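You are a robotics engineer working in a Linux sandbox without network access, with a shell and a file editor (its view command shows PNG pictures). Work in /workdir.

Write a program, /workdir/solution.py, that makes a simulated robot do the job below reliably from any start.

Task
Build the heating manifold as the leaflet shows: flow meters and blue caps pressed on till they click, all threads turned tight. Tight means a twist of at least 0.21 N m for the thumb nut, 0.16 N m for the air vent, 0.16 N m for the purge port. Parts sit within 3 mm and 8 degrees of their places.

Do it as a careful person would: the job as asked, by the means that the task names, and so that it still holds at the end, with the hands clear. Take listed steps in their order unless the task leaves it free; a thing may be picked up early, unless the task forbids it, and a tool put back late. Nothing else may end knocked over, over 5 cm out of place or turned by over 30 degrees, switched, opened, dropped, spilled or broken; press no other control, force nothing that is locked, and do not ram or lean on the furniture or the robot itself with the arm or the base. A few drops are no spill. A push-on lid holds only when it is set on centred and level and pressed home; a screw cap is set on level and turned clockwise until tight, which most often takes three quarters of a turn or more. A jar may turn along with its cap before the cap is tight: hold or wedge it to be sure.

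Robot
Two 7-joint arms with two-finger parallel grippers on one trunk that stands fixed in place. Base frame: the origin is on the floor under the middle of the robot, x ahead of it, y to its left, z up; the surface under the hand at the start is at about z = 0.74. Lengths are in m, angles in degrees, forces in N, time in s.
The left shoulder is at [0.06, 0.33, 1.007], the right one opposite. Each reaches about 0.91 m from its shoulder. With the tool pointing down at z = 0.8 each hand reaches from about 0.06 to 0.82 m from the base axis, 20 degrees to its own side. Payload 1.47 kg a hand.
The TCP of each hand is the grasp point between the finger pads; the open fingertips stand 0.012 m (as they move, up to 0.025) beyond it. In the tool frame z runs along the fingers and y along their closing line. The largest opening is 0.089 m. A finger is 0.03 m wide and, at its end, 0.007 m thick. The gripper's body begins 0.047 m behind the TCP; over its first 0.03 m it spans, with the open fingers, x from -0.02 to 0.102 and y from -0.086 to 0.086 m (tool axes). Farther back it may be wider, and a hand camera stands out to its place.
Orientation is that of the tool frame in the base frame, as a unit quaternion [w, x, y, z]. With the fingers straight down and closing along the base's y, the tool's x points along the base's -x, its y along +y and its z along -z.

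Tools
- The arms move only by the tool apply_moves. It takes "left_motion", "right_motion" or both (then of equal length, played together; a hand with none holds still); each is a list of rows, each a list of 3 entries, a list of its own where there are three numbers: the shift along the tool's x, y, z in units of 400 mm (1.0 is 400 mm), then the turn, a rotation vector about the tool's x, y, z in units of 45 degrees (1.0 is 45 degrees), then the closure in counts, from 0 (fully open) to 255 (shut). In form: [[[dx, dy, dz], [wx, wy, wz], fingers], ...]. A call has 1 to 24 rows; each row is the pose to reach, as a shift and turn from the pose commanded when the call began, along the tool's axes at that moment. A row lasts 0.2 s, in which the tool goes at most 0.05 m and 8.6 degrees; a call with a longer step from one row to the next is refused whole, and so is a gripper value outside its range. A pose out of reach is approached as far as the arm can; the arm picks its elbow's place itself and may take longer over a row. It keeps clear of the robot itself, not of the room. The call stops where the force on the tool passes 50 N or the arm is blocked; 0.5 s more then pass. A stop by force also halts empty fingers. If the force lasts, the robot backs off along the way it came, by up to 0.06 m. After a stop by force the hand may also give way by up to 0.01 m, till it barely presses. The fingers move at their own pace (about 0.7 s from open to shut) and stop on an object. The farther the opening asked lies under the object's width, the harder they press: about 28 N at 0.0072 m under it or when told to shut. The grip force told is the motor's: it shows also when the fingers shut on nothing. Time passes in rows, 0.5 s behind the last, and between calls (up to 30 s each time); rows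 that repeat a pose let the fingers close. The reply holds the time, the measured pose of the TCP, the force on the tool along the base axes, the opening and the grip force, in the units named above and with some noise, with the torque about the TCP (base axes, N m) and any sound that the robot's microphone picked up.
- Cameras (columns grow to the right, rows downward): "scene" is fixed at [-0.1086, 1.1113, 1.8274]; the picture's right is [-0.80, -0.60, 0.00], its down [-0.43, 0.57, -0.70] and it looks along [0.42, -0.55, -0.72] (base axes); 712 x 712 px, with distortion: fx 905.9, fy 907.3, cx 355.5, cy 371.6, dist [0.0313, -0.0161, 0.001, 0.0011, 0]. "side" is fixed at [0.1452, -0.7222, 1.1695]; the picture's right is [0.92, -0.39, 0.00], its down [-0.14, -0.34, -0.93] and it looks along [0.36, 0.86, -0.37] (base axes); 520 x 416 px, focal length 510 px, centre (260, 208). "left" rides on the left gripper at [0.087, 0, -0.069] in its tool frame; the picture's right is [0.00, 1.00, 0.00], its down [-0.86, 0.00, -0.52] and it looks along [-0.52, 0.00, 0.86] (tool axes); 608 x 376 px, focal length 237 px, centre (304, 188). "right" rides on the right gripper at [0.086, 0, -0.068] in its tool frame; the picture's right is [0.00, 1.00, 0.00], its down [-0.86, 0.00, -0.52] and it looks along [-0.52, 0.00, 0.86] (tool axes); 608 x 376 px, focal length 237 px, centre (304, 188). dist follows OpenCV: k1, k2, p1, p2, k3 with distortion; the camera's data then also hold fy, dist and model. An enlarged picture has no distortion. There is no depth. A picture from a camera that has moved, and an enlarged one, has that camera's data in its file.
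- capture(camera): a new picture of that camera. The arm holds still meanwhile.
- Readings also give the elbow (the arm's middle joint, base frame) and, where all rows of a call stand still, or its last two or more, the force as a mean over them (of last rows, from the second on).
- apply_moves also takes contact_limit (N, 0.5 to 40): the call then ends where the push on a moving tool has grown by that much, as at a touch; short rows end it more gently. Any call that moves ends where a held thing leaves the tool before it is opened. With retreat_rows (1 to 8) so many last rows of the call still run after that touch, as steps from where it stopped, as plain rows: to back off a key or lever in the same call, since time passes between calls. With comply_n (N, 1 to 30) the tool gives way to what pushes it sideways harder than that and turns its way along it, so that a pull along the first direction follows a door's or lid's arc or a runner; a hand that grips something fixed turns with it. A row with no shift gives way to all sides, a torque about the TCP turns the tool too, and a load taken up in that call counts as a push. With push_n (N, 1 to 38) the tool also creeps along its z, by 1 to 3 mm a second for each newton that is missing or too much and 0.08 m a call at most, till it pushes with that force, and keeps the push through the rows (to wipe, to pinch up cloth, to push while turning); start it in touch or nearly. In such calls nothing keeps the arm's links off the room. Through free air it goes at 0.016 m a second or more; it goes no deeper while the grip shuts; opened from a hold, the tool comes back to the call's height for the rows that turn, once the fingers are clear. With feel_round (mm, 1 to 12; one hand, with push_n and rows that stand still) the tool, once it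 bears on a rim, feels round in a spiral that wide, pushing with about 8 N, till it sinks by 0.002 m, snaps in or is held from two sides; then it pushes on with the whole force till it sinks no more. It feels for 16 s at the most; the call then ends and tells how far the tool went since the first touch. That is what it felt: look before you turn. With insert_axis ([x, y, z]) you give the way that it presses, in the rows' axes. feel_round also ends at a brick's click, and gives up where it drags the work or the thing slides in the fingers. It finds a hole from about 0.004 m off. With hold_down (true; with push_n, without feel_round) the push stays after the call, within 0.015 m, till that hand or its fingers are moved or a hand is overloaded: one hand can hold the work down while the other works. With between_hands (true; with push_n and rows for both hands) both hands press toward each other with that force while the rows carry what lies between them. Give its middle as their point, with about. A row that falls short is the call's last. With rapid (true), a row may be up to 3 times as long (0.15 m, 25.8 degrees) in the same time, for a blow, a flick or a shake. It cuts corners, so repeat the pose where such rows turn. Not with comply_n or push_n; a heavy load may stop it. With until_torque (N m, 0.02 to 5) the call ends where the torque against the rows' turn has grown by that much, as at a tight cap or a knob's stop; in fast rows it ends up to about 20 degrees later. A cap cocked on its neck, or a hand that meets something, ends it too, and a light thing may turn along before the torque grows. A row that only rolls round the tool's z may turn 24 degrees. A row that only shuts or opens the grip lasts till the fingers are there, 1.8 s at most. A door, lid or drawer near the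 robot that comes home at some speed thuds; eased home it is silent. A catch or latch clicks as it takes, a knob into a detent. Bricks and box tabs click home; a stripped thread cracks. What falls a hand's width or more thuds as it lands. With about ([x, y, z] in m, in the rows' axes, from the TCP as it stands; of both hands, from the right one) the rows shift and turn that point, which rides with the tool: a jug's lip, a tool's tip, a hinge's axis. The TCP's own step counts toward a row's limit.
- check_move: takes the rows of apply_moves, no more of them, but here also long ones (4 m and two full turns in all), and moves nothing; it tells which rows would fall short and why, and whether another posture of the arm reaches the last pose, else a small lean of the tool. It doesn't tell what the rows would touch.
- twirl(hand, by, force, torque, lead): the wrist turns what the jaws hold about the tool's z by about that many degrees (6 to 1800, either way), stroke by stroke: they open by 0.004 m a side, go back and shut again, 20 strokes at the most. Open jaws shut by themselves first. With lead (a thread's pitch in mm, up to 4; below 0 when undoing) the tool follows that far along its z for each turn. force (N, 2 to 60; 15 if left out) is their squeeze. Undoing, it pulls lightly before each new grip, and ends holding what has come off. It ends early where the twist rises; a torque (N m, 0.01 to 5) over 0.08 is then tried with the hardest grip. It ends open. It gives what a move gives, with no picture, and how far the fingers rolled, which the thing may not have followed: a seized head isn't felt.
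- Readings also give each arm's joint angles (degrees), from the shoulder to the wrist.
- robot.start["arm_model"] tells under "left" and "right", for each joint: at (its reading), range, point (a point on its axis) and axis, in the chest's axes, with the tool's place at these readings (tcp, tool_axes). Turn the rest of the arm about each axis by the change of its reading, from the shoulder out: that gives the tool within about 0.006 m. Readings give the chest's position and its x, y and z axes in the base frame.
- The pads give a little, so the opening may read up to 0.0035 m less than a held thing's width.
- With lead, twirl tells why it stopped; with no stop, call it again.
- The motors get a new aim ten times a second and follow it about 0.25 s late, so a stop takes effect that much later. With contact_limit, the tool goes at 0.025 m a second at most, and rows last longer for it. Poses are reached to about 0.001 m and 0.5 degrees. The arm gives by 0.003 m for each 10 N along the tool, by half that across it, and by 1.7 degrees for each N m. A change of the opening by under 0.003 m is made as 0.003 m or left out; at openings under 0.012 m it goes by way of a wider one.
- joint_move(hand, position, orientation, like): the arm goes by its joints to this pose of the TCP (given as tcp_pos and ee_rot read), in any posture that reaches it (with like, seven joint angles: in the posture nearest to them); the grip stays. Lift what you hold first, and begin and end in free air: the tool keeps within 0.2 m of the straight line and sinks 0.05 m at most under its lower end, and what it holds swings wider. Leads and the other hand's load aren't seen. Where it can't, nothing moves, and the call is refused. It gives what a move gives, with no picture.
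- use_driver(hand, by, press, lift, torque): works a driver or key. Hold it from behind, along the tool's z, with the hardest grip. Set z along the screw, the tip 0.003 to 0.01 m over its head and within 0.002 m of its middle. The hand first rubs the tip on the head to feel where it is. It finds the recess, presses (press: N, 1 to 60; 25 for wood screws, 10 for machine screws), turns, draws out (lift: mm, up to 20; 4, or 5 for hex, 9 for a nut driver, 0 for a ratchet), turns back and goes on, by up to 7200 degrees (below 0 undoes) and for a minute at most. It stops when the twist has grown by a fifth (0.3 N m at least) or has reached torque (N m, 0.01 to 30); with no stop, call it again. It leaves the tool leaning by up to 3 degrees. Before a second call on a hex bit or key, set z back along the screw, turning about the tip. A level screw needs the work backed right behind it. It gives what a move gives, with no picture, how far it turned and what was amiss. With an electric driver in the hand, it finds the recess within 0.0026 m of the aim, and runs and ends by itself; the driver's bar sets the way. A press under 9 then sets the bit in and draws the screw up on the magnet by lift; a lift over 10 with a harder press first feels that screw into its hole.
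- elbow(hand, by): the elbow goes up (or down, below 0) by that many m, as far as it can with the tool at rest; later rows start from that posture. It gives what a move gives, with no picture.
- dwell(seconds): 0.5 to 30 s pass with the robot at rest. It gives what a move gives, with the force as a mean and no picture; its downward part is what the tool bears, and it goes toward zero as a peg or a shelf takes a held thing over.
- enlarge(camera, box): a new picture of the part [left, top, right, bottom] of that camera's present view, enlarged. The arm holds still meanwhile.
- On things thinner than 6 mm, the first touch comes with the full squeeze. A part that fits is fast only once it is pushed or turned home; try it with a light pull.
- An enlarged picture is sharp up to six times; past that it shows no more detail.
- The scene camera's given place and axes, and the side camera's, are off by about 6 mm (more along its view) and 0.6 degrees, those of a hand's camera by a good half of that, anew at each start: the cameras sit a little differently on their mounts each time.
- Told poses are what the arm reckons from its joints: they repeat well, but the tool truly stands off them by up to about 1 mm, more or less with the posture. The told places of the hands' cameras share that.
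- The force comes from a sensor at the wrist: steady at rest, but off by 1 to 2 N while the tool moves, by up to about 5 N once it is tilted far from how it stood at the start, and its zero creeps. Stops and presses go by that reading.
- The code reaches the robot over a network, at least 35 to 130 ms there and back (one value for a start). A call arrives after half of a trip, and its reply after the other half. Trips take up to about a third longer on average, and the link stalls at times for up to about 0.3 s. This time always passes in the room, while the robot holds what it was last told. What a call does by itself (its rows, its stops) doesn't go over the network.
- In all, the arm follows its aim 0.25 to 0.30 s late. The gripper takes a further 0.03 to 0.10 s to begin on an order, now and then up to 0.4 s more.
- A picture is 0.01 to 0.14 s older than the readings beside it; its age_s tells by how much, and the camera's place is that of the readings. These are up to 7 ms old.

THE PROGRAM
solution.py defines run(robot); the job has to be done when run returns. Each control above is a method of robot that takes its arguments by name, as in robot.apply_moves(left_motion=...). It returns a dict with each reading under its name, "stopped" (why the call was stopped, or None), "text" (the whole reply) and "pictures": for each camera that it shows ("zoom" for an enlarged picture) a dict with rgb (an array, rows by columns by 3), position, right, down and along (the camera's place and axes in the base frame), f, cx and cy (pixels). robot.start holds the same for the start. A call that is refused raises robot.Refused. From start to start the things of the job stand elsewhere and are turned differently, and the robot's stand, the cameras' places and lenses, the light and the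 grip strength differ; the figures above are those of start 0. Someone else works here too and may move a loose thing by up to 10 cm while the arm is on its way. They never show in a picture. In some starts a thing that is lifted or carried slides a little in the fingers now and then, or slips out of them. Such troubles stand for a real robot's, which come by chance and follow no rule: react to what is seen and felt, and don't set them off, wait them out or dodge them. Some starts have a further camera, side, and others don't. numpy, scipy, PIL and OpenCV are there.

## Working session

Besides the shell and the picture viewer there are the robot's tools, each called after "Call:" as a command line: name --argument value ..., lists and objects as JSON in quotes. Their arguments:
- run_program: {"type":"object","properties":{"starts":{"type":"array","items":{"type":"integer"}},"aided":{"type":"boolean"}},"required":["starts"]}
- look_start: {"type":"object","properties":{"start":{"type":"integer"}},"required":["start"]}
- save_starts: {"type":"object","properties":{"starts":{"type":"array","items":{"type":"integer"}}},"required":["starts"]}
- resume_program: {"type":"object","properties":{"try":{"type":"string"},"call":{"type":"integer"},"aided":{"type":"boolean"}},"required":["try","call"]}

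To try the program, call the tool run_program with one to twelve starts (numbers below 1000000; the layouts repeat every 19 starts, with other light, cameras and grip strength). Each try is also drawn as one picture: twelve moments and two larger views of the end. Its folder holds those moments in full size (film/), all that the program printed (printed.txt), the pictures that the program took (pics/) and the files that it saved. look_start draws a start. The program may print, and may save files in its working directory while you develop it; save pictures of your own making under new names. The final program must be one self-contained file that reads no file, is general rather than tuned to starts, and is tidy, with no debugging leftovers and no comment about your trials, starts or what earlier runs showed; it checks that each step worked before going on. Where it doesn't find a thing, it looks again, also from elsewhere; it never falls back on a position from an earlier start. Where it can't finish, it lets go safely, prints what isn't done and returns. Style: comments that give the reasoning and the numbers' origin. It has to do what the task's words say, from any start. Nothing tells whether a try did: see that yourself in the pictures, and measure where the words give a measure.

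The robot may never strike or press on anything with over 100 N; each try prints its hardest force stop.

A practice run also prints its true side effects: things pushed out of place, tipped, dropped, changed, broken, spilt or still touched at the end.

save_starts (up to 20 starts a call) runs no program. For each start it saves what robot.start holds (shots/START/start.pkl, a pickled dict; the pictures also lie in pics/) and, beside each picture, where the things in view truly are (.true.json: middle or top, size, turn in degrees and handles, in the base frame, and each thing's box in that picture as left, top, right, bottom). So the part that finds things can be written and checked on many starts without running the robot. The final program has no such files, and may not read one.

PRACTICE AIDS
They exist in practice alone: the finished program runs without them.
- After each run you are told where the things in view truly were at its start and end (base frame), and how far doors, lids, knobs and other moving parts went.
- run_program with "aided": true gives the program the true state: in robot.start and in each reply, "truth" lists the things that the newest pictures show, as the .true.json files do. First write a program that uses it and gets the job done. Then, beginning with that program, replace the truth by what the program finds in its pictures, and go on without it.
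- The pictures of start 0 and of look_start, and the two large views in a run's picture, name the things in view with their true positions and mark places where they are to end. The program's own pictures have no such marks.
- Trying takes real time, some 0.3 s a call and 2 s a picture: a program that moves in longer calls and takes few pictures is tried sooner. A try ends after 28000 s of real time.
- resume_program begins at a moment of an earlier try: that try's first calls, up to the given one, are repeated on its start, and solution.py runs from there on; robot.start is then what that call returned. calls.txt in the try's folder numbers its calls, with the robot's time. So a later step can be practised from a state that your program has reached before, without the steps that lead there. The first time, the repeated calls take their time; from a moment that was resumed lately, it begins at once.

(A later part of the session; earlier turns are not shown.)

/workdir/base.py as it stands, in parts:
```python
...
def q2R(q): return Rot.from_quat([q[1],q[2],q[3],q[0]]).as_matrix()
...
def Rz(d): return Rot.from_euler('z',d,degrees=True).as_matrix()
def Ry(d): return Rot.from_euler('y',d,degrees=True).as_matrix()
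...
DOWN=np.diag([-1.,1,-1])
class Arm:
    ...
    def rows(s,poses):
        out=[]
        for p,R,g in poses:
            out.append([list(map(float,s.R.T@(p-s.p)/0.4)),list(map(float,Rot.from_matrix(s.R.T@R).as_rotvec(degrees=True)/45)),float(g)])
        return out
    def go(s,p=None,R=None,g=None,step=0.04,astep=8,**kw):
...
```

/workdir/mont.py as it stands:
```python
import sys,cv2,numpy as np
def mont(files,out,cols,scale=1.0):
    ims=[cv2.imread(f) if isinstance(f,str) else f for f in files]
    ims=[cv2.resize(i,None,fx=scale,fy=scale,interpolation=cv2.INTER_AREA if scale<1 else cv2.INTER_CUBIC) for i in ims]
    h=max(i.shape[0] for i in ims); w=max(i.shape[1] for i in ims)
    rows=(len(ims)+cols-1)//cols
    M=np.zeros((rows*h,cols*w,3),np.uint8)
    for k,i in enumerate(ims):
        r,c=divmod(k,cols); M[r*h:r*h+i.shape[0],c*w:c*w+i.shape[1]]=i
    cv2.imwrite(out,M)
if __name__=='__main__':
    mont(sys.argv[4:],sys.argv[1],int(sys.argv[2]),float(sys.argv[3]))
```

Call:
run_program --starts '[0]' --aided true

```text
start 0: the program ran to its end; ended at 2 s after 8 calls; force stops 0; side effects: none; picture: runs/002_start0/film.png
truly, at the start (base frame, m): back plate middle [0.452, 0.273, 0.777], turned -90.0 degrees; supply bar middle [0.451, 0.473, 0.764], turned 0.0 degrees; return bar middle [0.49, 0.0, 0.764], turned -1.0 degrees; clamp strap middle [0.322, 0.348, 0.745], turned -7.0 degrees; clamp strap middle [0.312, 0.21, 0.745], turned -9.0 degrees; lock ring middle [0.297, 0.681, 0.746], turned 53.0 degrees; valve insert middle [0.298, -0.233, 0.754], turned 32.0 degrees; lock ring middle [0.33, 0.738, 0.746], turned 57.0 degrees; valve insert middle [0.317, 0.072, 0.754], turned 54.0 degrees; lock ring middle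 [0.491, 0.655, 0.746], turned -175.0 degrees; valve insert middle [0.421, 0.087, 0.754], turned 44.0 degrees; thumb nut middle [0.607, 0.14, 0.747], turned 133.0 degrees; thumb nut middle [0.673, -0.105, 0.747], turned 84.0 degrees; flow meter middle [0.672, 0.62, 0.749], turned 134.0 degrees; valve cap middle [0.464, -0.289, 0.756], turned 177.0 degrees; flow meter middle [0.369, 0.663, 0.749], turned -164.0 degrees
truly, at the end (base frame, m): back plate middle [0.452, 0.273, 0.777], turned -90.0 degrees; supply bar middle [0.451, 0.473, 0.764], turned 0.0 degrees; return bar middle [0.49, 0.0, 0.764], turned -1.0 degrees; clamp strap middle [0.322, 0.348, 0.745], turned -7.0 degrees; clamp strap middle [0.312, 0.21, 0.745], turned -9.0 degrees; lock ring middle [0.297, 0.681, 0.746], turned 53.0 degrees; valve insert middle [0.298, -0.233, 0.754], turned 32.0 degrees; lock ring middle [0.33, 0.738, 0.746], turned 57.0 degrees; valve insert middle [0.317, 0.072, 0.754], turned 54.0 degrees; lock ring middle [0.491, 0.655, 0.746], turned -175.0 degrees; valve insert middle [0.421, 0.087, 0.754], turned 44.0 degrees; thumb nut middle [0.607, 0.14, 0.747], turned 133.0 degrees; thumb nut middle [0.673, -0.105, 0.747], turned 84.0 degrees; flow meter middle [0.672, 0.62, 0.749], turned 134.0 degrees; valve cap middle [0.464, -0.289, 0.756], turned 177.0 degrees; flow meter middle [0.369, 0.663, 0.749], turned -164.0 degrees
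t_contact_force', 'right_torque', 'right_opening', 'right_grasp_force', 'right_joint angles', 'right_elbow', "left joints allow a turn about the tool's z of", 'chest position', 'chest axes', 'truth', 'pictures']) dict_keys([])
[0.5  0.27 0.93] [[-9.06307787e-01  8.76639503e-20  4.22618262e-01]
 [ 8.81670504e-20  1.00000000e+00 -1.29997788e-19]
 [-4.22618262e-01 -1.44229403e-19 -9.06307787e-01]]
taken
dict_keys(['stopped', 'text', 'taken', 'truth', 'pictures'])
1.71 times; it has an f, cx and cy of its own
{'position': array([0.3928, 0.27  , 0.9566]), 'right': array([ 0.0024,  1.    , -0.0028]), 'down': array([0.5605, 0.001 , 0.8282]), 'along': array([ 0.8282, -0.0036, -0.5605]), 'f': 405.6, 'cx': 310.8, 'cy': 321.3, 'age_s': 0.027, 'rgb': (376, 608, 3)}
{'position': array([0.3929, 0.2701, 0.9566]), 'right': array([ 0.0023,  1.    , -0.0028]), 'down': array([0.5602, 0.001 , 0.8284]), 'along': array([ 0.8284, -0.0035, -0.5602]), 'f': 991.5, 'cx': 563.0, 'cy': 701.9, 'age_s': 0.038, 'rgb': (376, 608, 3)}
{'position': array([0.3929, 0.2701, 0.9566]), 'right': array([ 0.0023,  1.    , -0.0027]), 'down': array([0.56  , 0.001 , 0.8285]), 'along': array([ 0.8285, -0.0035, -0.56  ]), 'f': 991.5, 'cx': 45.0, 'cy': 701.9, 'age_s': 0.048, 'rgb': (376, 608, 3)}
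{'position': array([0.3929, 0.2701, 0.9566]), 'right': array([ 0.0023,  1.    , -0.0027]), 'down': array([0.5599, 0.0009, 0.8286]), 'along': array([ 0.8286, -0.0035, -0.5599]), 'f': 892.3, 'cx': 537.1, 'cy': 368.5, 'age_s': 0.049, 'rgb': (376, 608, 3)}
{'position': array([0.3929, 0.2701, 0.9566]), 'right': array([ 0.0024,  1.    , -0.0027]), 'down': array([5.599e-01, 8.000e-04, 8.286e-01]), 'along': array([ 0.8286, -0.0035, -0.5599]), 'f': 892.3, 'cx': 70.9, 'cy': 368.5, 'age_s': 0.049, 'rgb': (376, 608, 3)}
{'position': array([-0.1086,  1.1113,  1.8274]), 'right': array([-0.7972, -0.6037,  0.    ]), 'down': array([-0.4335,  0.5724, -0.6961]), 'along': array([ 0.4202, -0.5549, -0.718 ]), 'f': 2156.0, 'cx': 677.9, 'cy': 596.9, 'age_s': 0.087, 'rgb': (712, 712, 3)}
['Refused', '__class__', '__delattr__', '__dict__', '__dir__', '__doc__', '__eq__', '__firstlineno__', '__format__', '__ge__', '__getattr__', '__getattribute__', '__getstate__', '__gt__', '__hash__', '__init__', '__init_subclass__', '__le__', '__lt__', '__module__', '__ne__', '__new__', '__reduce__', '__reduce_ex__', '__repr__', '__setattr__', '__sizeof__', '__static_attributes__', '__str__', '__subclasshook__', '__weakref__', '_answer', '_n', 'start']
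```

```bash
cd /workdir; ls -R runs/002_start0; head -c 3000 runs/002_start0/printed.txt; cat runs/002_start0/calls.txt; cd runs/002_start0/pics; python3 /workdir/mont.py /workdir/v/a.png 2 1.4 $(ls *.png | tail -7 | head -6)
```

```text
runs/002_start0:
calls.txt
film
film.png
pics
printed.txt
solution.py

runs/002_start0/film:
00_0s.png
01_0s.png
02_0s.png
03_0s.png
04_0s.png
05_0s.png
06_2s.png
07_2s.png
08_2s.png
09_2s.png
10_2s.png
11_2s.png

runs/002_start0/pics:
000_left.json
000_left.png
000_right.json
000_right.png
000_scene.json
000_scene.png
000_side.json
000_side.png
002_left.json
002_left.png
003_zoom.json
003_zoom.png
004_zoom.json
004_zoom.png
005_zoom.json
005_zoom.png
006_zoom.json
006_zoom.png
007_zoom.json
007_zoom.png
008_zoom.json
008_zoom.png
time: 1.7
left_tcp_pos: [0.4996, 0.2696, 0.9301]
left_ee_rot: [0.214, 0.0, 0.977, -0.002]
left_contact_force: [0.2, 0.0, -0.9]
left_torque: [0.01, -0.01, 0.02]
left_opening: 0.0889
left_grasp_force: 0.1
left_joint angles: [29.2, -16.7, -21.8, 148.6, -22.3, 23.8, -154.4]
left_elbow: [0.0371, 0.365, 1.3018]
right_tcp_pos: [0.4283, -0.1751, 1.0754]
right_ee_rot: [0.001, 0.0, 1.0, 0.0]
right_contact_force: [0.0, 0.1, 0.0]
right_torque: [-0.02, -0.01, 0.0]
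right_opening: 0.0889
right_grasp_force: 0.0
right_joint angles: [83.6, -25.9, -48.4, 114.3, -19.2, 83.9, -139.7]
right_elbow: [0.0879, -0.43, 1.2859]
left joints allow a turn about the tool's z of: [50.0, -360.0]
chest position: [-0.0001, -0.0002, 1.007]
chest axes: [[1.0, 0.0, 0.0], [0.0, 1.0, 0.0], [0.0, 0.0, 1.0]]
dict_keys(['stopped', 'text', 'time', 'left_tcp_pos', 'left_ee_rot', 'left_contact_force', 'left_torque', 'left_opening', 'left_grasp_force', 'left_joint angles', 'left_elbow', 'right_tcp_pos', 'right_ee_rot', 'right_contact_force', 'right_torque', 'right_opening', 'right_grasp_force', 'right_joint angles', 'right_elbow', "left joints allow a turn about the tool's z of", 'chest position', 'chest axes', 'truth', 'pictures']) dict_keys([])
[0.5  0.27 0.93] [[-9.06307787e-01  8.76639503e-20  4.22618262e-01]
 [ 8.81670504e-20  1.00000000e+00 -1.29997788e-19]
 [-4.22618262e-01 -1.44229403e-19 -9.06307787e-01]]
taken
dict_keys(['stopped', 'text', 'taken', 'truth', 'pictures'])
1.71 times; it has an f, cx and cy of its own
{'position': array([0.3928, 0.27  , 0.9566]), 'right': array([ 0.0024,  1.    , -0.0028]), 'down': array([0.5605, 0.001 , 0.8282]), 'along': array([ 0.8282, -0.0036, -0.5605]), 'f': 405.6, 'cx': 310.8, 'cy': 321.3, 'age_s': 0.027, 'rgb': (376, 608, 3)}
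{'position': array([0.3929, 0.2701, 0.9566]), 'right': array([ 0.0023,  1.    , -0.0028]), 'down': array([0.5602, 0.001 , 0.8284]), 'along': array([ 0.8284, -0.0035, -0.5602]), 'f': 991.5, 'cx': 563.0, 'cy': 701.9, 'age_s': 0.038, 'rgb': (376, 608, 3)}
{'position': array([0.3929, 0.2701, 0.9566]), 'right': array([ 0.0023,  1.    , -0.0027]), 'down': array([0.56  , 0.001 , 0.8285]), 'along': array([ 0.8285, -0.0035, -0.56  ]), 'f': 991.5, 'cx': 45.0, 'cy': 701.9, 'age_s': 0.048, 'rgb': (376, 608, 3)}
{'position': array([0.3929, 0.2701, 0.9566]), 'right': array([ 0.0023,  1.    , -0.0027]), 'down': array([0.5599, 0.0009, 0.8286]), 'along': array([ 0.8286, -0.0035, -0.5599]), 'f': 892.3, 'cx': 537.1, 'cy': 368.5, 'age_s': 0.049, 'rgb': (376, 608, 3)}
{'position': array([0.3929, 0.2701, 0.9566]), 'right': array([ 0.0024,  1.    , -0.0027]), 'down': array([5.599e-01, 8.000e-04, 8.286e-01]), 'along': array([ 0.8286, -0.0035, -0.5599]), 'f': 892.3, 'cx': 70.9, 'cy': 368.5, 'age_s': 0.049, 'rgb': (376, 608, 3)}
{'position': array([-0.1086,  1.1113,  1.8274]), 'right': array([-0.7972, -0.6037,  0.    ]), 'down': array([-0.4335,  0.5724, -0.6961]), 'along': array([ 0.4202, -0.5549, -0.718 ]), 'f': 2156.0, 'cx': 677.9, 'cy': 596.9, 'age1 1.7 s apply_moves
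2 1.8 s capture
3 1.9 s enlarge
4 2.0 s enlarge
5 2.1 s enlarge
6 2.2 s enlarge
7 2.3 s enlarge
8 2.4 s enlarge
```

View /workdir/v/a.png

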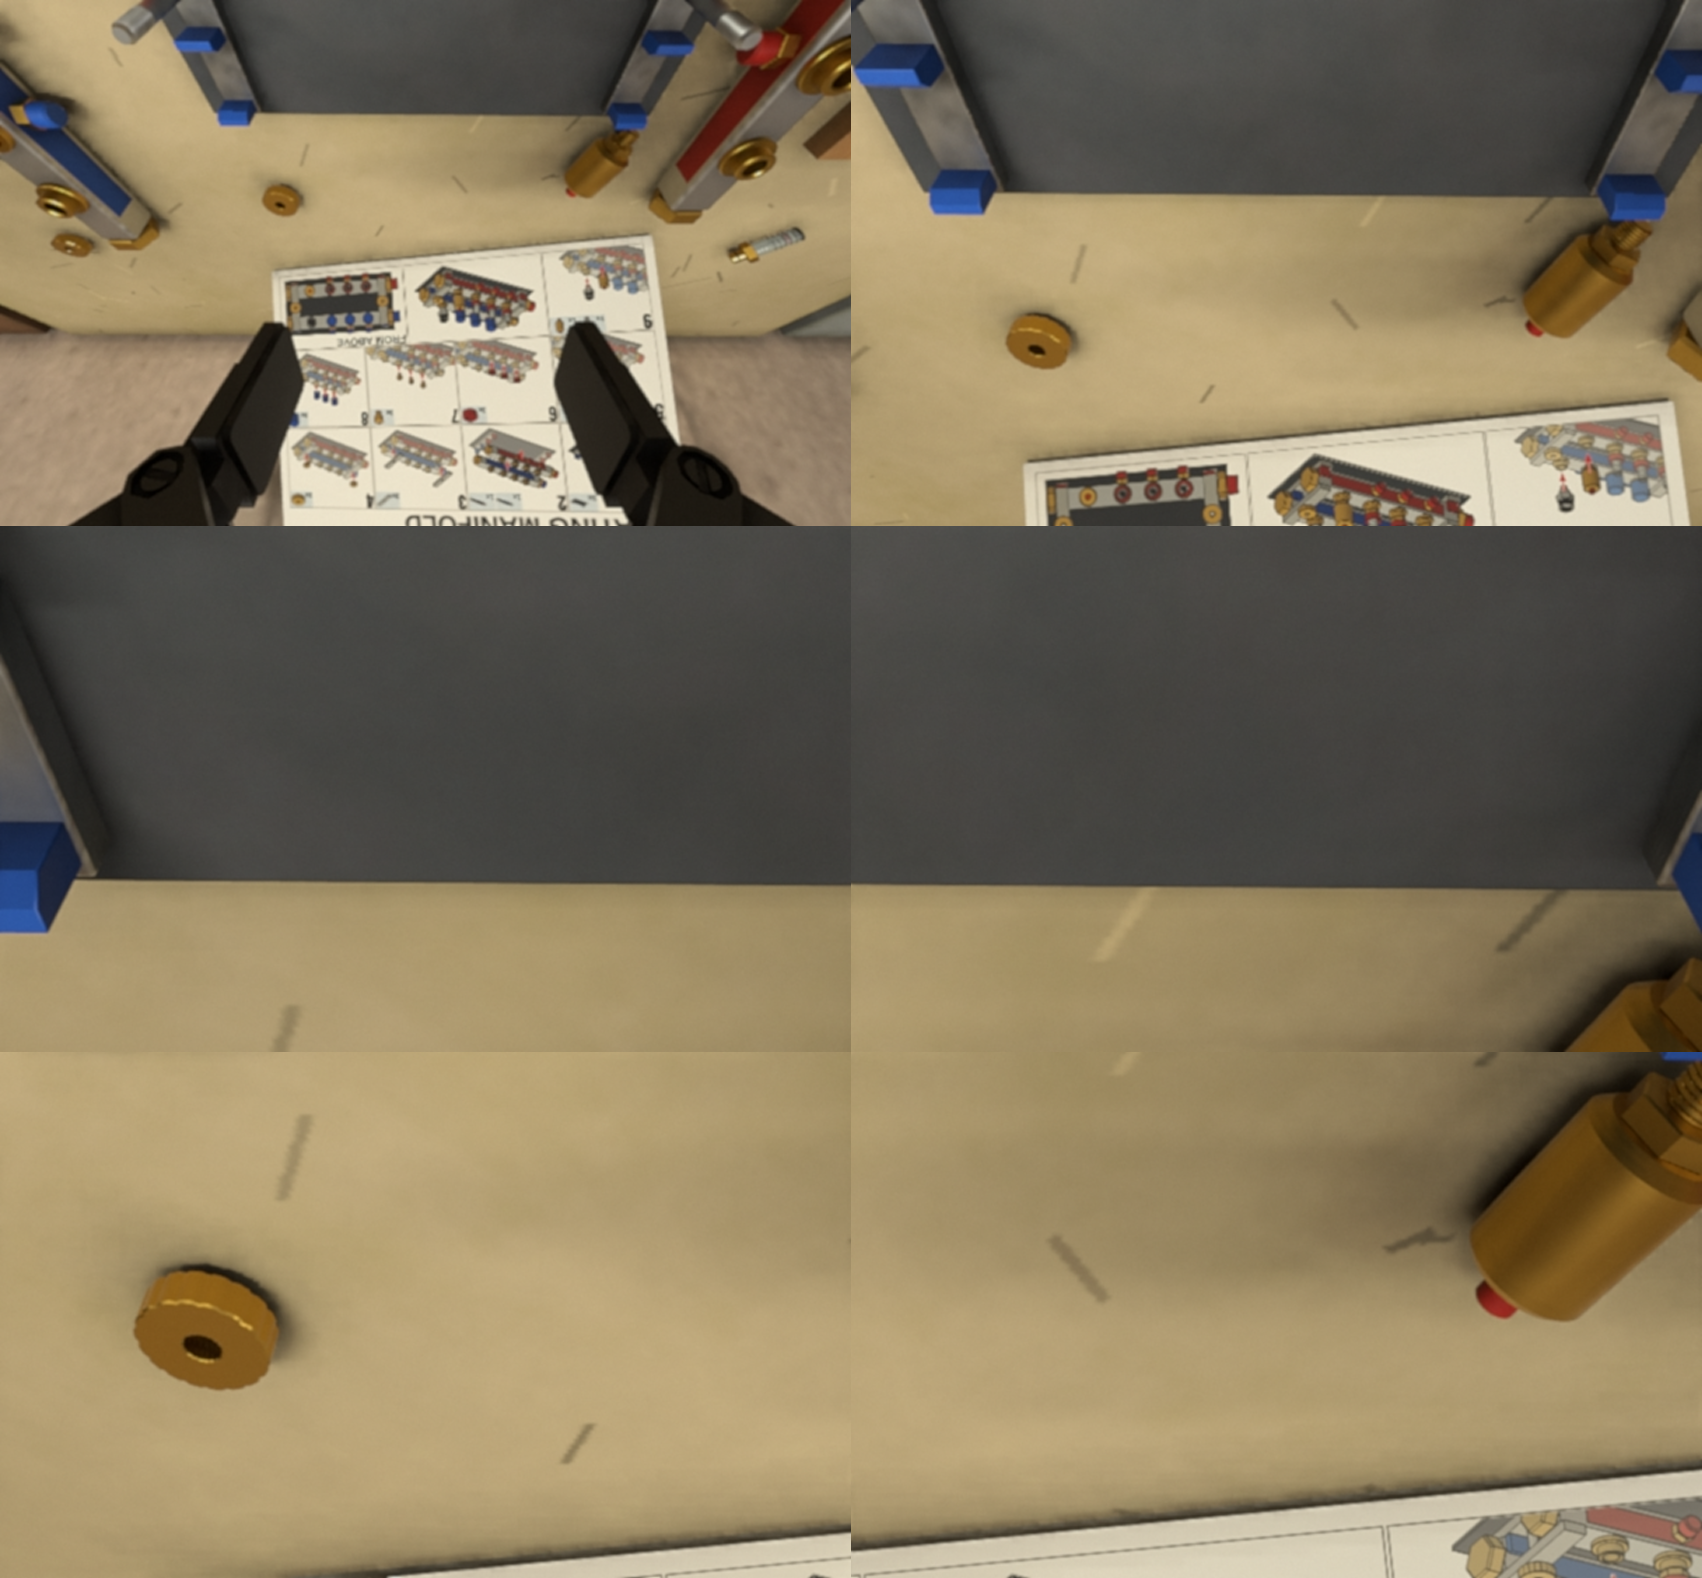

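```bash
cd /workdir; cat base.py > solution.py; cat >> solution.py <<'E'
def run(robot):
    L=Arm(robot,'left')
    r=L.go([0.50,0.27,0.97],Ry(-42)@DOWN)
    robot.dwell(seconds=0.5)
    r=robot.capture(camera='left')
    for y in (90,160,230):
      for x in (190,300):
        r=robot.enlarge(camera='left',box=[x,y,x+125,y+77])
E
```

```text
(no output)
```

Call:
run_program --starts '[0]'

```text
start 0: the program ran to its end; ended at 4 s after 9 calls; force stops 0; side effects: none; picture: runs/003_start0/film.png
truly, at the start (base frame, m): back plate middle [0.452, 0.273, 0.777], turned -90.0 degrees; supply bar middle [0.451, 0.473, 0.764], turned 0.0 degrees; return bar middle [0.49, 0.0, 0.764], turned -1.0 degrees; clamp strap middle [0.322, 0.348, 0.745], turned -7.0 degrees; clamp strap middle [0.312, 0.21, 0.745], turned -9.0 degrees; lock ring middle [0.297, 0.681, 0.746], turned 53.0 degrees; valve insert middle [0.298, -0.233, 0.754], turned 32.0 degrees; lock ring middle [0.33, 0.738, 0.746], turned 57.0 degrees; valve insert middle [0.317, 0.072, 0.754], turned 54.0 degrees; lock ring middle [0.491, 0.655, 0.746], turned -175.0 degrees; valve insert middle [0.421, 0.087, 0.754], turned 44.0 degrees; thumb nut middle [0.607, 0.14, 0.747], turned 133.0 degrees; thumb nut middle [0.673, -0.105, 0.747], turned 84.0 degrees; flow meter middle [0.672, 0.62, 0.749], turned 134.0 degrees; valve cap middle [0.464, -0.289, 0.756], turned 177.0 degrees; flow meter middle [0.369, 0.663, 0.749], turned -164.0 degrees
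truly, at the end (base frame, m): back plate middle [0.452, 0.273, 0.777], turned -90.0 degrees; supply bar middle [0.451, 0.473, 0.764], turned 0.0 degrees; return bar middle [0.49, 0.0, 0.764], turned -1.0 degrees; clamp strap middle [0.322, 0.348, 0.745], turned -7.0 degrees; clamp strap middle [0.312, 0.21, 0.745], turned -9.0 degrees; lock ring middle [0.297, 0.681, 0.746], turned 53.0 degrees; valve insert middle [0.298, -0.233, 0.754], turned 32.0 degrees; lock ring middle [0.33, 0.738, 0.746], turned 57.0 degrees; valve insert middle [0.317, 0.072, 0.754], turned 54.0 degrees; lock ring middle [0.491, 0.655, 0.746], turned -175.0 degrees; valve insert middle [0.421, 0.087, 0.754], turned 44.0 degrees; thumb nut middle [0.607, 0.14, 0.747], turned 133.0 degrees; thumb nut middle [0.673, -0.105, 0.747], turned 84.0 degrees; flow meter middle [0.672, 0.62, 0.749], turned 134.0 degrees; valve cap middle [0.464, -0.289, 0.756], turned 177.0 degrees; flow meter middle [0.369, 0.663, 0.749], turned -164.0 degrees
```

```bash
cd /workdir/runs/003_start0/pics; python3 - <<'E'
import sys; sys.path.insert(0,'/workdir')
from mont import *
import glob
f=sorted(glob.glob('*zoom.png'))[::-1]
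mont([cv2.imread(x)[::-1,::-1] for x in f],'/workdir/v/a.png',2,1.4)
E
```

```text
(no output)
```

View /workdir/v/a.png

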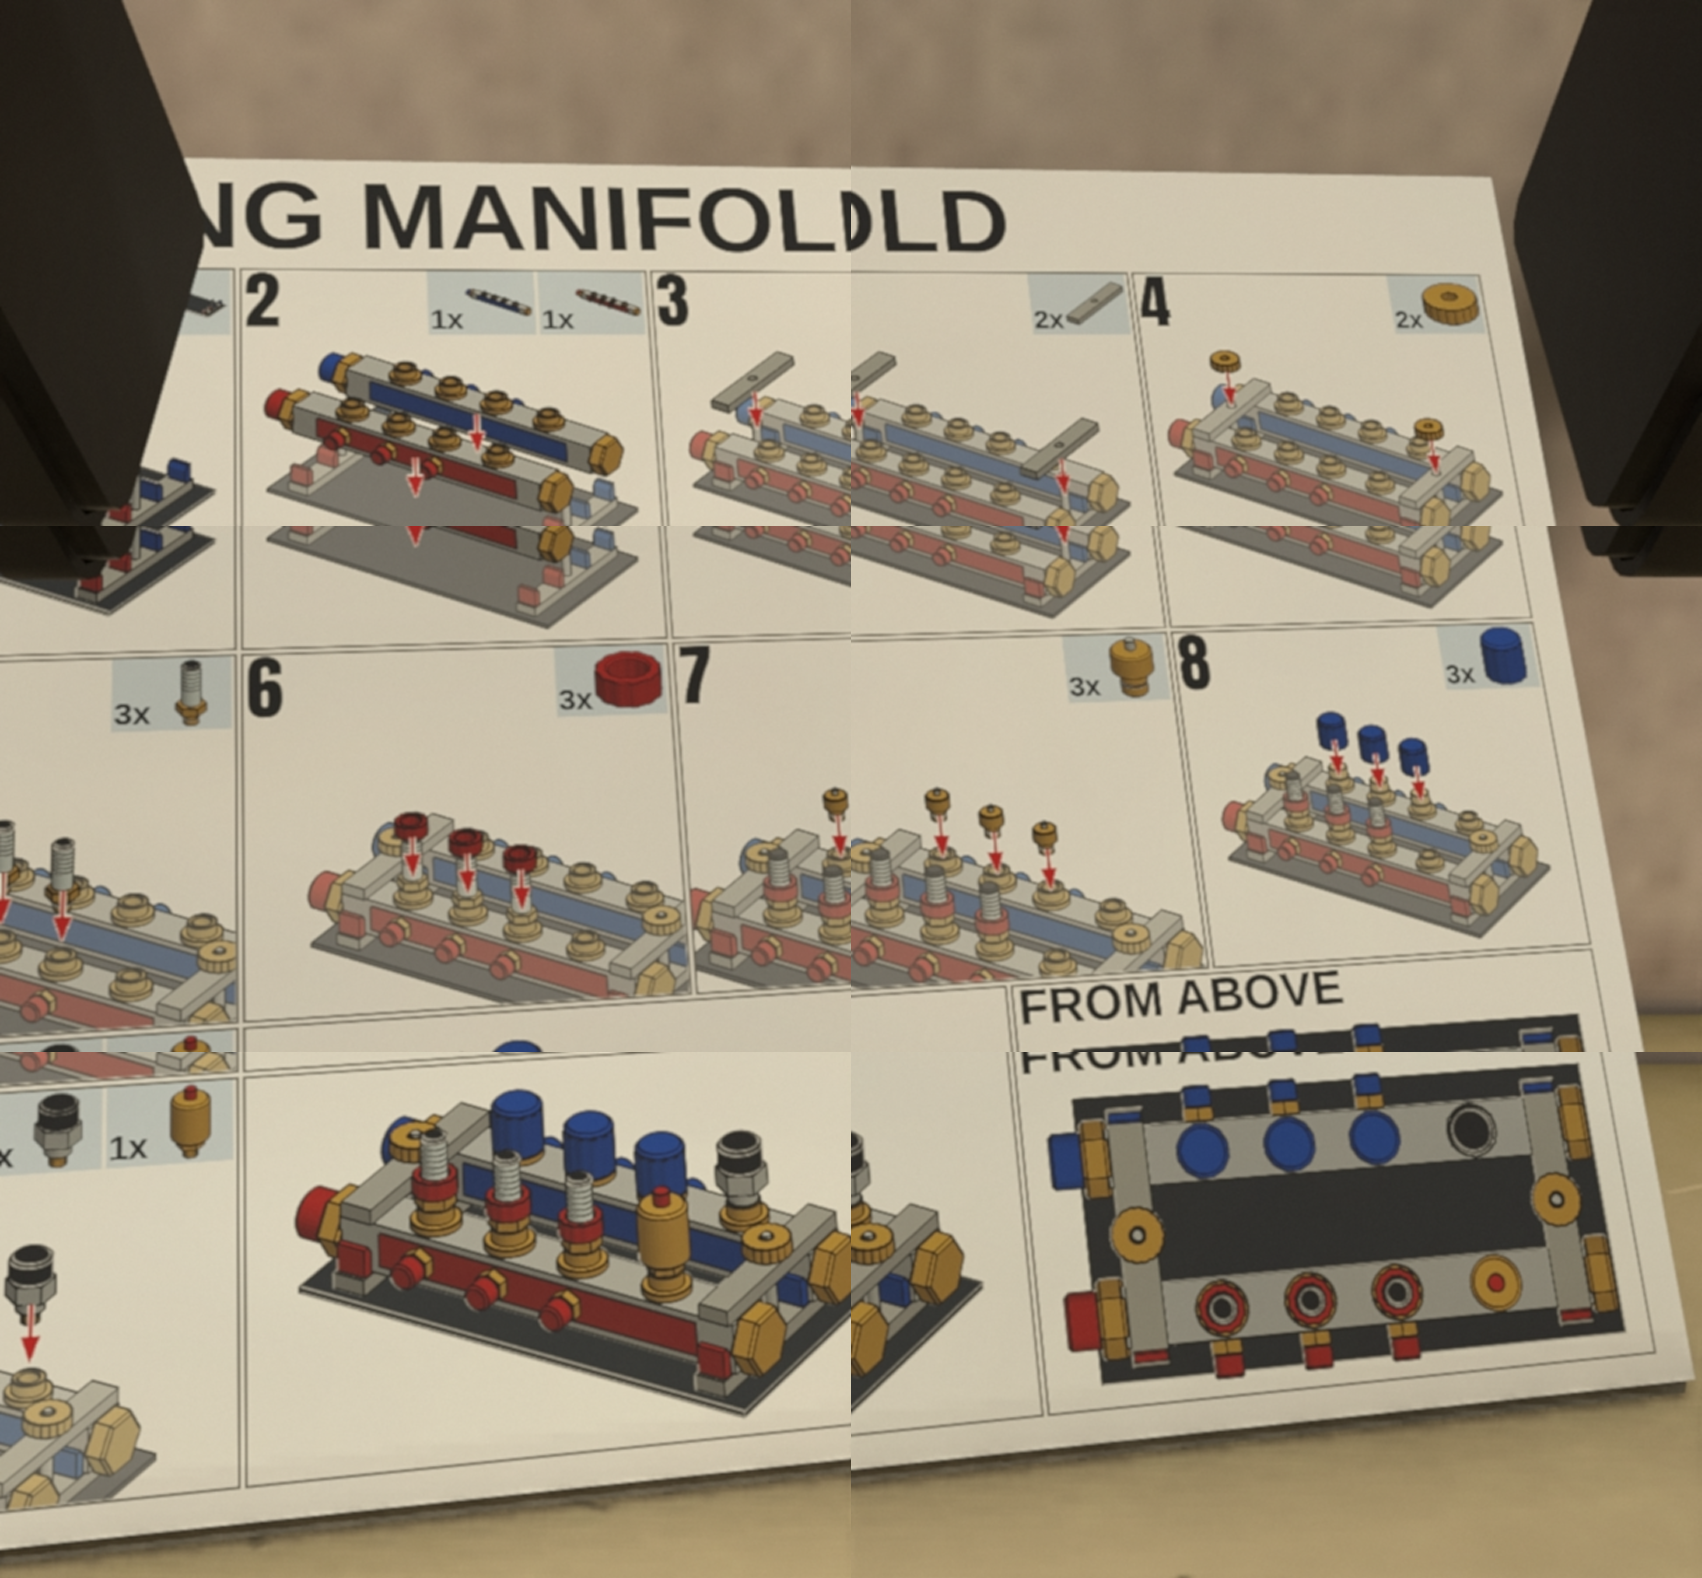

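```bash
cd /workdir
python3 - <<'E'
import pickle,numpy as np
from base import *
np.set_printoptions(precision=4,suppress=True,linewidth=200)
for s in range(19):
    d=pickle.load(open(f'shots/{s}/start.pkl','rb'))
    P=d['pictures']
    o=[]
    for h in ('left','right'):
        p=P[h]; R=q2R(d[h+'_ee_rot'])
        o.append((R.T@(p['position']-d[h+'_tcp_pos']), R.T@p['along'],p['f'],p['cx'],p['cy'],p['rgb'].shape[:2],p.get('dist')))
    print(s,list(P),*o[0],'|',o[1][0],o[1][2],d['left_tcp_pos'],d['right_tcp_pos'],d['left_joint angles'][6],d['right_joint angles'][6],d['chest position'][2],d['arm_model']['left']['point'][0])
E
python3 mont.py v/a.png 3 0.9 shots/{1,2,3,4,5,6,7,8,9}/pics/000_left.png
```

```text
0 ['scene', 'right', 'left', 'side'] [ 0.0863  0.0003 -0.0694] [-0.5164 -0.0022  0.8564] 237.3 304.0 188.0 (376, 608) None | [ 0.0859  0.0001 -0.0674] 237.3 [0.3968, 0.2377, 1.0625] [0.4284, -0.1751, 1.0754] -157.5 -139.6 1.007 [0.06, 0.33, 0.0]
1 ['scene', 'right', 'left', 'side'] [ 0.0859  0.     -0.0696] [-0.5165  0.0004  0.8563] 237.3 304.0 188.0 (376, 608) None | [ 0.0867 -0.0003 -0.0691] 237.3 [0.3695, 0.2788, 1.0987] [0.3779, -0.1025, 1.0842] -145.5 -141.0 1.007 [0.06, 0.33, 0.0]
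2 ['scene', 'right', 'left', 'side'] [ 0.0866  0.0004 -0.0695] [-0.5171  0.0019  0.856 ] 237.3 304.0 188.0 (376, 608) None | [ 0.0867 -0.0004 -0.0691] 237.3 [0.455, 0.0831, 1.0104] [0.3927, -0.2443, 1.0692] -148.1 -138.8 1.007 [0.06, 0.33, 0.0]
3 ['scene', 'right', 'left', 'side'] [ 0.0863  0.0005 -0.0694] [-0.5181 -0.0016  0.8554] 237.3 304.0 188.0 (376, 608) None | [ 0.0867 -0.0001 -0.0691] 237.3 [0.4483, 0.1127, 1.0125] [0.4166, -0.2009, 1.0145] -151.0 -138.5 1.007 [0.06, 0.33, 0.0]
4 ['scene', 'right', 'left', 'side'] [ 0.0866 -0.0007 -0.0698] [-0.5183 -0.0017  0.8553] 237.3 304.0 188.0 (376, 608) None | [ 0.0864  0.     -0.0691] 237.3 [0.3911, 0.2469, 1.0839] [0.3798, -0.0945, 1.0802] -134.4 -141.6 1.0071 [0.06, 0.33, 0.0]
5 ['scene', 'right', 'left', 'side'] [ 0.0862  0.0002 -0.0695] [-0.5181  0.0016  0.8554] 237.3 304.0 188.0 (376, 608) None | [ 0.0871 -0.0003 -0.069 ] 237.3 [0.428, 0.3192, 1.0347] [0.4496, -0.1095, 1.0426] -159.6 -150.0 1.007 [0.06, 0.33, 0.0]
6 ['scene', 'right', 'left', 'side'] [ 0.0871 -0.0003 -0.0696] [-0.5175 -0.0003  0.8556] 237.3 304.0 188.0 (376, 608) None | [ 0.0866  0.0003 -0.0693] 237.3 [0.4157, 0.204, 1.0794] [0.4005, -0.2316, 1.0558] -155.5 -138.8 1.0069 [0.06, 0.33, 0.0]
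7 ['scene', 'right', 'left', 'side'] [ 0.0862 -0.0007 -0.0696] [-0.5179 -0.0005  0.8554] 237.3 304.0 188.0 (376, 608) None | [ 0.0869  0.0003 -0.0691] 237.3 [0.5098, 0.4247, 0.9986] [0.3846, -0.0746, 1.0634] 167.9 -141.4 1.0071 [0.06, 0.33, 0.0]
8 ['scene', 'right', 'left', 'side'] [ 0.0867  0.0005 -0.0699] [-0.5177 -0.0003  0.8555] 237.3 304.0 188.0 (376, 608) None | [ 0.0865 -0.     -0.069 ] 237.3 [0.38, 0.2638, 1.0988] [0.4579, -0.0703, 1.0406] -154.6 -147.0 1.007 [0.06, 0.33, 0.0]
9 ['scene', 'right', 'left', 'side'] [ 0.0869  0.0004 -0.0695] [-0.5169 -0.0022  0.856 ] 237.3 304.0 188.0 (376, 608) None | [ 0.0864  0.0001 -0.0691] 237.3 [0.4608, 0.2206, 1.0071] [0.4314, -0.1667, 1.0388] -148.6 -140.2 1.007 [0.06, 0.33, 0.0]
10 ['scene', 'right', 'left', 'side'] [ 0.0868 -0.0005 -0.0696] [-0.5166 -0.001   0.8562] 237.3 304.0 188.0 (376, 608) None | [ 0.0868  0.0002 -0.0692] 237.3 [0.4032, 0.2271, 1.0663] [0.369, -0.1321, 1.0756] -156.8 -138.5 1.0069 [0.06, 0.33, 0.0]
11 ['scene', 'right', 'left', 'side'] [ 0.0864  0.0004 -0.0694] [-0.5181 -0.0007  0.8553] 237.3 304.0 188.0 (376, 608) None | [ 0.0869 -0.     -0.0692] 237.3 [0.4209, 0.1921, 1.0096] [0.4538, -0.2075, 1.0002] -154.5 -138.6 1.0071 [0.06, 0.33, 0.0]
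12 ['scene', 'right', 'left', 'side'] [ 0.0863  0.0004 -0.0693] [-0.5167 -0.0033  0.8562] 237.3 304.0 188.0 (376, 608) None | [ 0.0868  0.0001 -0.0688] 237.3 [0.4281, 0.1762, 1.0455] [0.3595, -0.1538, 1.0851] -153.5 -139.7 1.007 [0.06, 0.33, 0.0]
13 ['scene', 'right', 'left', 'side'] [ 0.0869  0.0004 -0.0696] [-0.5159 -0.0015  0.8566] 237.3 304.0 188.0 (376, 608) None | [ 0.0864  0.     -0.0694] 237.3 [0.357, 0.2948, 1.0994] [0.3878, -0.0551, 1.0985] -148.3 -140.6 1.007 [0.06, 0.33, 0.0]
14 ['scene', 'right', 'left', 'side'] [ 0.0863  0.0009 -0.0696] [-0.5175 -0.0014  0.8556] 237.3 304.0 188.0 (376, 608) None | [ 0.0868 -0.0002 -0.069 ] 237.3 [0.452, 0.3005, 1.0335] [0.3791, -0.0987, 1.0929] -154.5 -140.2 1.0072 [0.06, 0.33, 0.0]
15 ['scene', 'right', 'left', 'side'] [ 0.0871  0.0005 -0.0696] [-0.5159  0.0016  0.8567] 237.3 304.0 188.0 (376, 608) None | [ 0.0869  0.     -0.0689] 237.3 [0.401, 0.3533, 1.0908] [0.4592, -0.0607, 1.0016] -138.4 -145.9 1.0069 [0.06, 0.33, 0.0]
16 ['scene', 'right', 'left', 'side'] [ 0.0869  0.0004 -0.0698] [-0.5166 -0.0002  0.8562] 237.3 304.0 188.0 (376, 608) None | [ 0.0865  0.0001 -0.069 ] 237.3 [0.4206, 0.1933, 1.0726] [0.3774, -0.1047, 1.0985] -154.8 -140.7 1.007 [0.06, 0.33, 0.0]
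17 ['scene', 'right', 'left', 'side'] [ 0.0867 -0.0005 -0.0696] [-0.518  -0.0009  0.8554] 237.3 304.0 188.0 (376, 608) None | [ 0.0867  0.0001 -0.0689] 237.3 [0.4981, 0.3314, 1.0284] [0.4839, -0.1178, 1.0334] -162.4 -153.5 1.0071 [0.06, 0.33, 0.0]
18 ['scene', 'right', 'left', 'side'] [ 0.0872  0.0001 -0.0699] [-0.5172  0.0002  0.8559] 237.3 304.0 188.0 (376, 608) None | [ 0.0865  0.0001 -0.0691] 237.3 [0.4228, 0.2786, 1.03] [0.3726, -0.1207, 1.0817] -164.8 -138.5 1.0071 [0.06, 0.33, 0.0]
```

View /workdir/v/a.png

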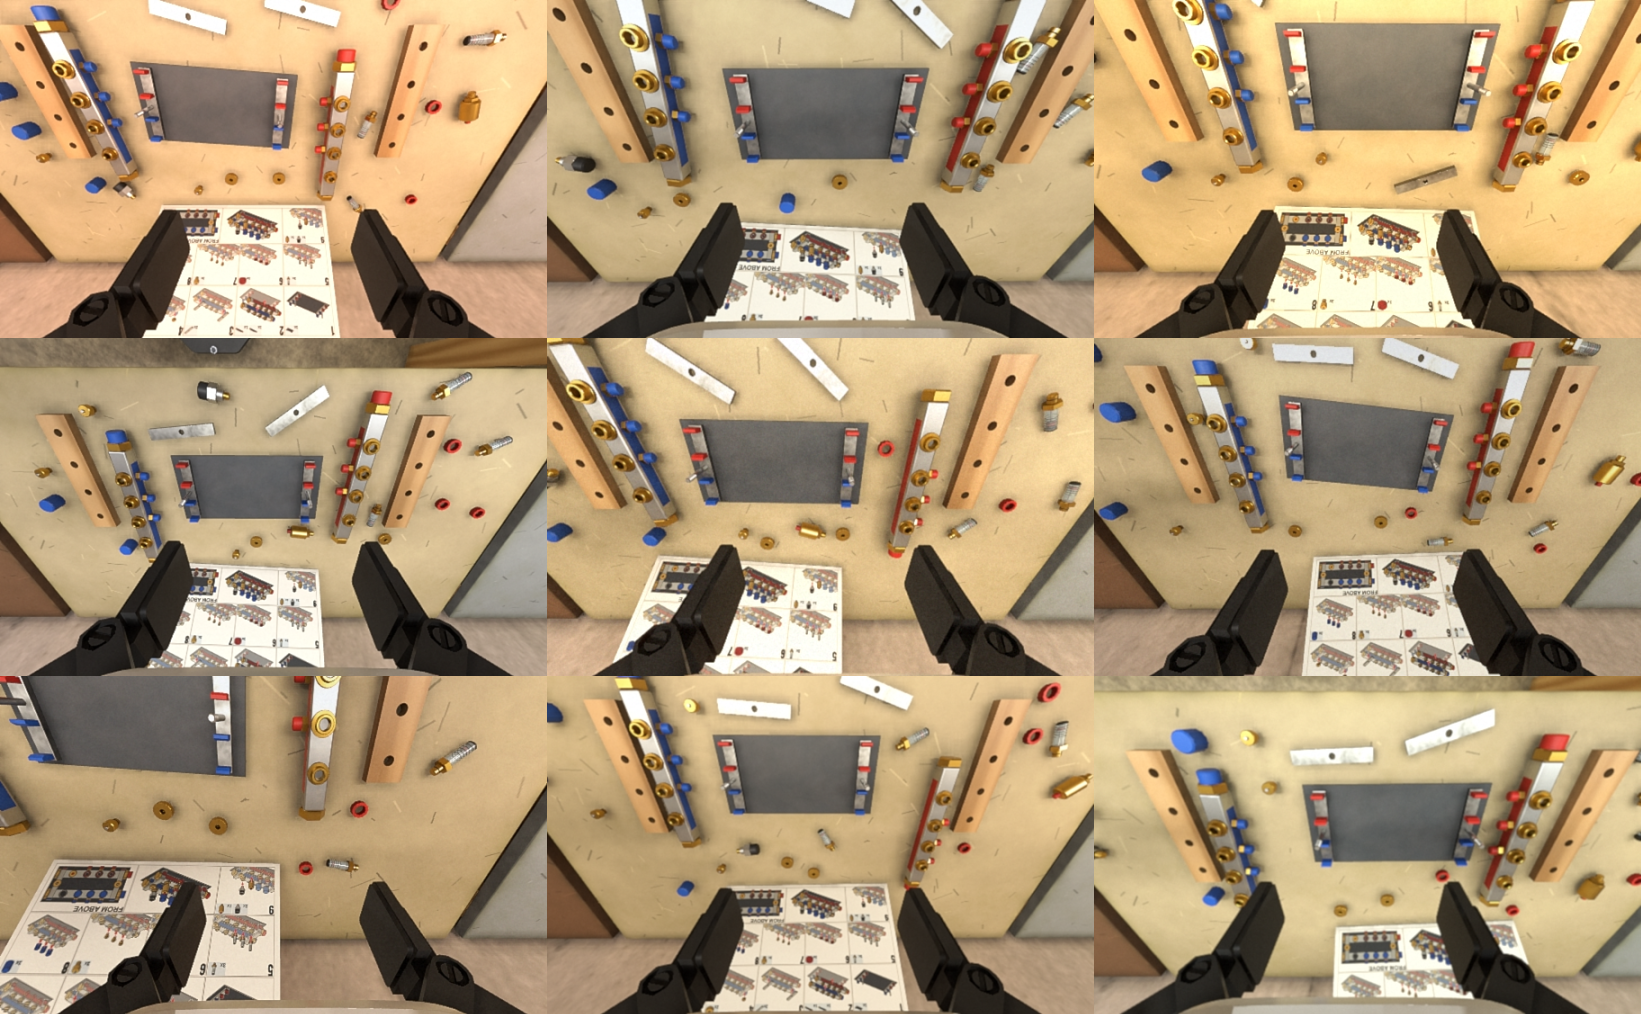

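```bash
cd /workdir; cat >> base.py <<'E'
def project(p,X):
    d=np.atleast_2d(X)-p['position']; z=d@p['along']
    return np.c_[p['cx']+p['f']*(d@p['right'])/z,p['cy']+p['f']*(d@p['down'])/z]
LOG=[]
def snap(robot,arm,tag,X=None,rad=0.03,box=None):
    r=arm.last
    if X is None and box is None:
        p=robot.capture(camera=arm.side)['pictures'][arm.side]; arm.pic=p
    else:
        if box is None:
            R=q2R(r[arm.side+'_ee_rot']); c=np.array(r[arm.side+'_tcp_pos'])+R@[0.0866,0,-0.0695]
            cam=dict(position=c,right=R[:,1],down=R@[-0.856,0,-0.517],along=R@[-0.517,0,0.856],f=237.3,cx=304,cy=188)
            u=project(cam,np.array(X))[0]; h=max(31,237.3*rad/((X-c)@cam['along'])); w=h*608/376
            box=[u[0]-w,u[1]-h,u[0]+w,u[1]+h]
            box=[int(np.clip(v,0,m)) for v,m in zip(box,(608,376,608,376))]
        p=robot.enlarge(camera=arm.side,box=box)['pictures']['zoom']
    LOG.append(dict(tag=tag,pic=p,read={k:v for k,v in r.items() if k not in('pictures','text')},cmd=(arm.p,arm.R)))
    return p
def dump(): pickle.dump(LOG,open('log.pkl','wb'))
def hold(arm,n=2):
    arm.last=arm.r.apply_moves(**{arm.side+'_motion':arm.rows([(arm.p,arm.R,arm.g)]*n)}); return arm.last
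E
cat base.py > solution.py; cat >> solution.py <<'E'
def run(robot):
    L=Arm(robot,'left')
    print(robot.check_move(left_motion=[[[0,0,0],[0,0,-3],0],[[0,0,0],[0,0,-4],0],[[0,0,0],[0,0,3],0],[[-2,0,0],[0,0,0],0]]))
    C=np.array([0.452,0.273,0.75])
    for yaw,tilt,h in [(0,0,0.22),(45,10,0.2),(90,0,0.2),(135,15,0.22),(180,0,0.2),(225,10,0.2),(270,0,0.2),(180,31,0.25),(90,31,0.25),(0,31,0.25)]:
        R=Rz(yaw)@Ry(tilt)@DOWN
        along=R@[-0.517,0,0.856]; cam=C-along*(h/-along[2])
        for y in np.linspace(getattr(L,'yaw',0),yaw,3)[1:]:
            L.go(cam-R@[0.0866,0,-0.0695],Rz(y)@Ry(tilt)@DOWN)
        L.yaw=yaw
        r=hold(L); print(yaw,tilt,np.round(L.p,4),r['left_tcp_pos'],r['left_joint angles'],r['time'],r['stopped'],r["left joints allow a turn about the tool's z of"])
        snap(robot,L,'plate')
        for y in (0.12,-0.12): snap(robot,L,'rail',C+[0,y,0.02],0.09)
    # fingers over bare ground
    L.go([0.55,0.75,0.9],Rz(90)@DOWN)
    for g in (0,100,170,220,255):
        L.go(g=g); r=hold(L,4); print(g,r['left_opening'],r['left_grasp_force'],r['time'])
        snap(robot,L,'fing'); snap(robot,L,'fingz',box=[160,198,448,376])
    dump()
E
```

```text
(no output)
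```

Call:
run_program --starts '[0]'

```text
start 0: the program ran to its end; ended at 60 s after 82 calls; force stops 0; side effects: none; picture: runs/004_start0/film.png
truly, at the start (base frame, m): back plate middle [0.452, 0.273, 0.777], turned -90.0 degrees; supply bar middle [0.451, 0.473, 0.764], turned 0.0 degrees; return bar middle [0.49, 0.0, 0.764], turned -1.0 degrees; clamp strap middle [0.322, 0.348, 0.745], turned -7.0 degrees; clamp strap middle [0.312, 0.21, 0.745], turned -9.0 degrees; lock ring middle [0.297, 0.681, 0.746], turned 53.0 degrees; valve insert middle [0.298, -0.233, 0.754], turned 32.0 degrees; lock ring middle [0.33, 0.738, 0.746], turned 57.0 degrees; valve insert middle [0.317, 0.072, 0.754], turned 54.0 degrees; lock ring middle [0.491, 0.655, 0.746], turned -175.0 degrees; valve insert middle [0.421, 0.087, 0.754], turned 44.0 degrees; thumb nut middle [0.607, 0.14, 0.747], turned 133.0 degrees; thumb nut middle [0.673, -0.105, 0.747], turned 84.0 degrees; flow meter middle [0.672, 0.62, 0.749], turned 134.0 degrees; valve cap middle [0.464, -0.289, 0.756], turned 177.0 degrees; flow meter middle [0.369, 0.663, 0.749], turned -164.0 degrees
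truly, at the end (base frame, m): back plate middle [0.452, 0.273, 0.777], turned -90.0 degrees; supply bar middle [0.451, 0.473, 0.764], turned 0.0 degrees; return bar middle [0.49, 0.0, 0.764], turned -1.0 degrees; clamp strap middle [0.322, 0.348, 0.745], turned -7.0 degrees; clamp strap middle [0.312, 0.21, 0.745], turned -9.0 degrees; lock ring middle [0.297, 0.681, 0.746], turned 53.0 degrees; valve insert middle [0.298, -0.233, 0.754], turned 32.0 degrees; lock ring middle [0.33, 0.738, 0.746], turned 57.0 degrees; valve insert middle [0.317, 0.072, 0.754], turned 54.0 degrees; lock ring middle [0.491, 0.655, 0.746], turned -175.0 degrees; valve insert middle [0.421, 0.087, 0.754], turned 44.0 degrees; thumb nut middle [0.607, 0.14, 0.747], turned 133.0 degrees; thumb nut middle [0.673, -0.105, 0.747], turned 84.0 degrees; flow meter middle [0.672, 0.62, 0.749], turned 134.0 degrees; valve cap middle [0.464, -0.289, 0.756], turned 177.0 degrees; flow meter middle [0.369, 0.663, 0.749], turned -164.0 degrees
{'stopped': None, 'text': "left hand would fall short: row 3, 4 (row 3: the arm would meet the robot's body; short by 0.0 m and 45.0 degrees; no clear posture reaches the last pose from here)", 'left hand would fall short': "row 3, 4 (row 3: the arm would meet the robot's body; short by 0.0 m and 45.0 degrees; no clear posture reaches the last pose from here)", 'pictures': {}}
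0 0 [0.4057 0.273  0.9005] [0.4062, 0.273, 0.9007] [33.5, -19.5, -23.6, 146.6, -9.8, 51.9, -162.8] 3.6 None [50.0, -360.0]
45 10 [0.4491 0.2701 0.8665] [0.4493, 0.2699, 0.8662] [32.2, -1.7, -27.0, 135.7, 8.8, 52.4, -135.8] 7.6 None [40.0, -310.0]
90 0 [0.452  0.2388 0.8805] [0.4524, 0.2382, 0.8806] [32.0, -5.8, -18.7, 138.4, -2.3, 47.3, -75.3] 11.6 None [100.0, -250.0]
135 15 [0.4506 0.2744 0.8805] [0.4506, 0.2741, 0.8807] [23.3, -14.6, -18.9, 151.0, 9.7, 31.7, -48.5] 15.6 None [180.0, -240.0]
180 0 [0.4862 0.273  0.8805] [0.4864, 0.2724, 0.8804] [19.5, -0.7, -11.8, 133.0, 0.0, 47.7, 7.5] 19.6 None [180.0, -160.0]
225 10 [0.4549 0.2759 0.8665] [0.4552, 0.2761, 0.8667] [14.6, -8.1, -3.7, 145.5, -14.5, 37.6, 67.0] 23.6 None [250.0, -110.0]
270 0 [0.452  0.3072 0.8805] [0.4525, 0.3071, 0.8801] [9.7, -7.4, -6.3, 140.5, -1.0, 47.0, 93.9] 27.6 None [270.0, -80.0]
180 31 [0.4141 0.273  0.8958] [0.414, 0.2726, 0.8952] [20.7, -31.9, -18.8, 169.1, -49.2, 14.3, 47.2] 32.8 None [240.0, -210.0]
90 31 [0.452  0.3109 0.8958] [0.4523, 0.3107, 0.8954] [78.5, -61.5, -82.7, 136.5, -34.6, 59.9, -68.9] 37.7 None [130.0, -290.0]
0 31 [0.4899 0.273  0.8958] [0.4902, 0.2722, 0.896] [129.0, -65.1, -92.6, 94.5, -43.9, 108.6, -135.2] 42.7 None [50.0, -340.0]
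0 0.0889 0.0 48.5
100 0.054 0.0 51.4
170 0.03 0.0 54.2
220 0.0122 0.1 56.9
255 0.0 22.6 59.6
```

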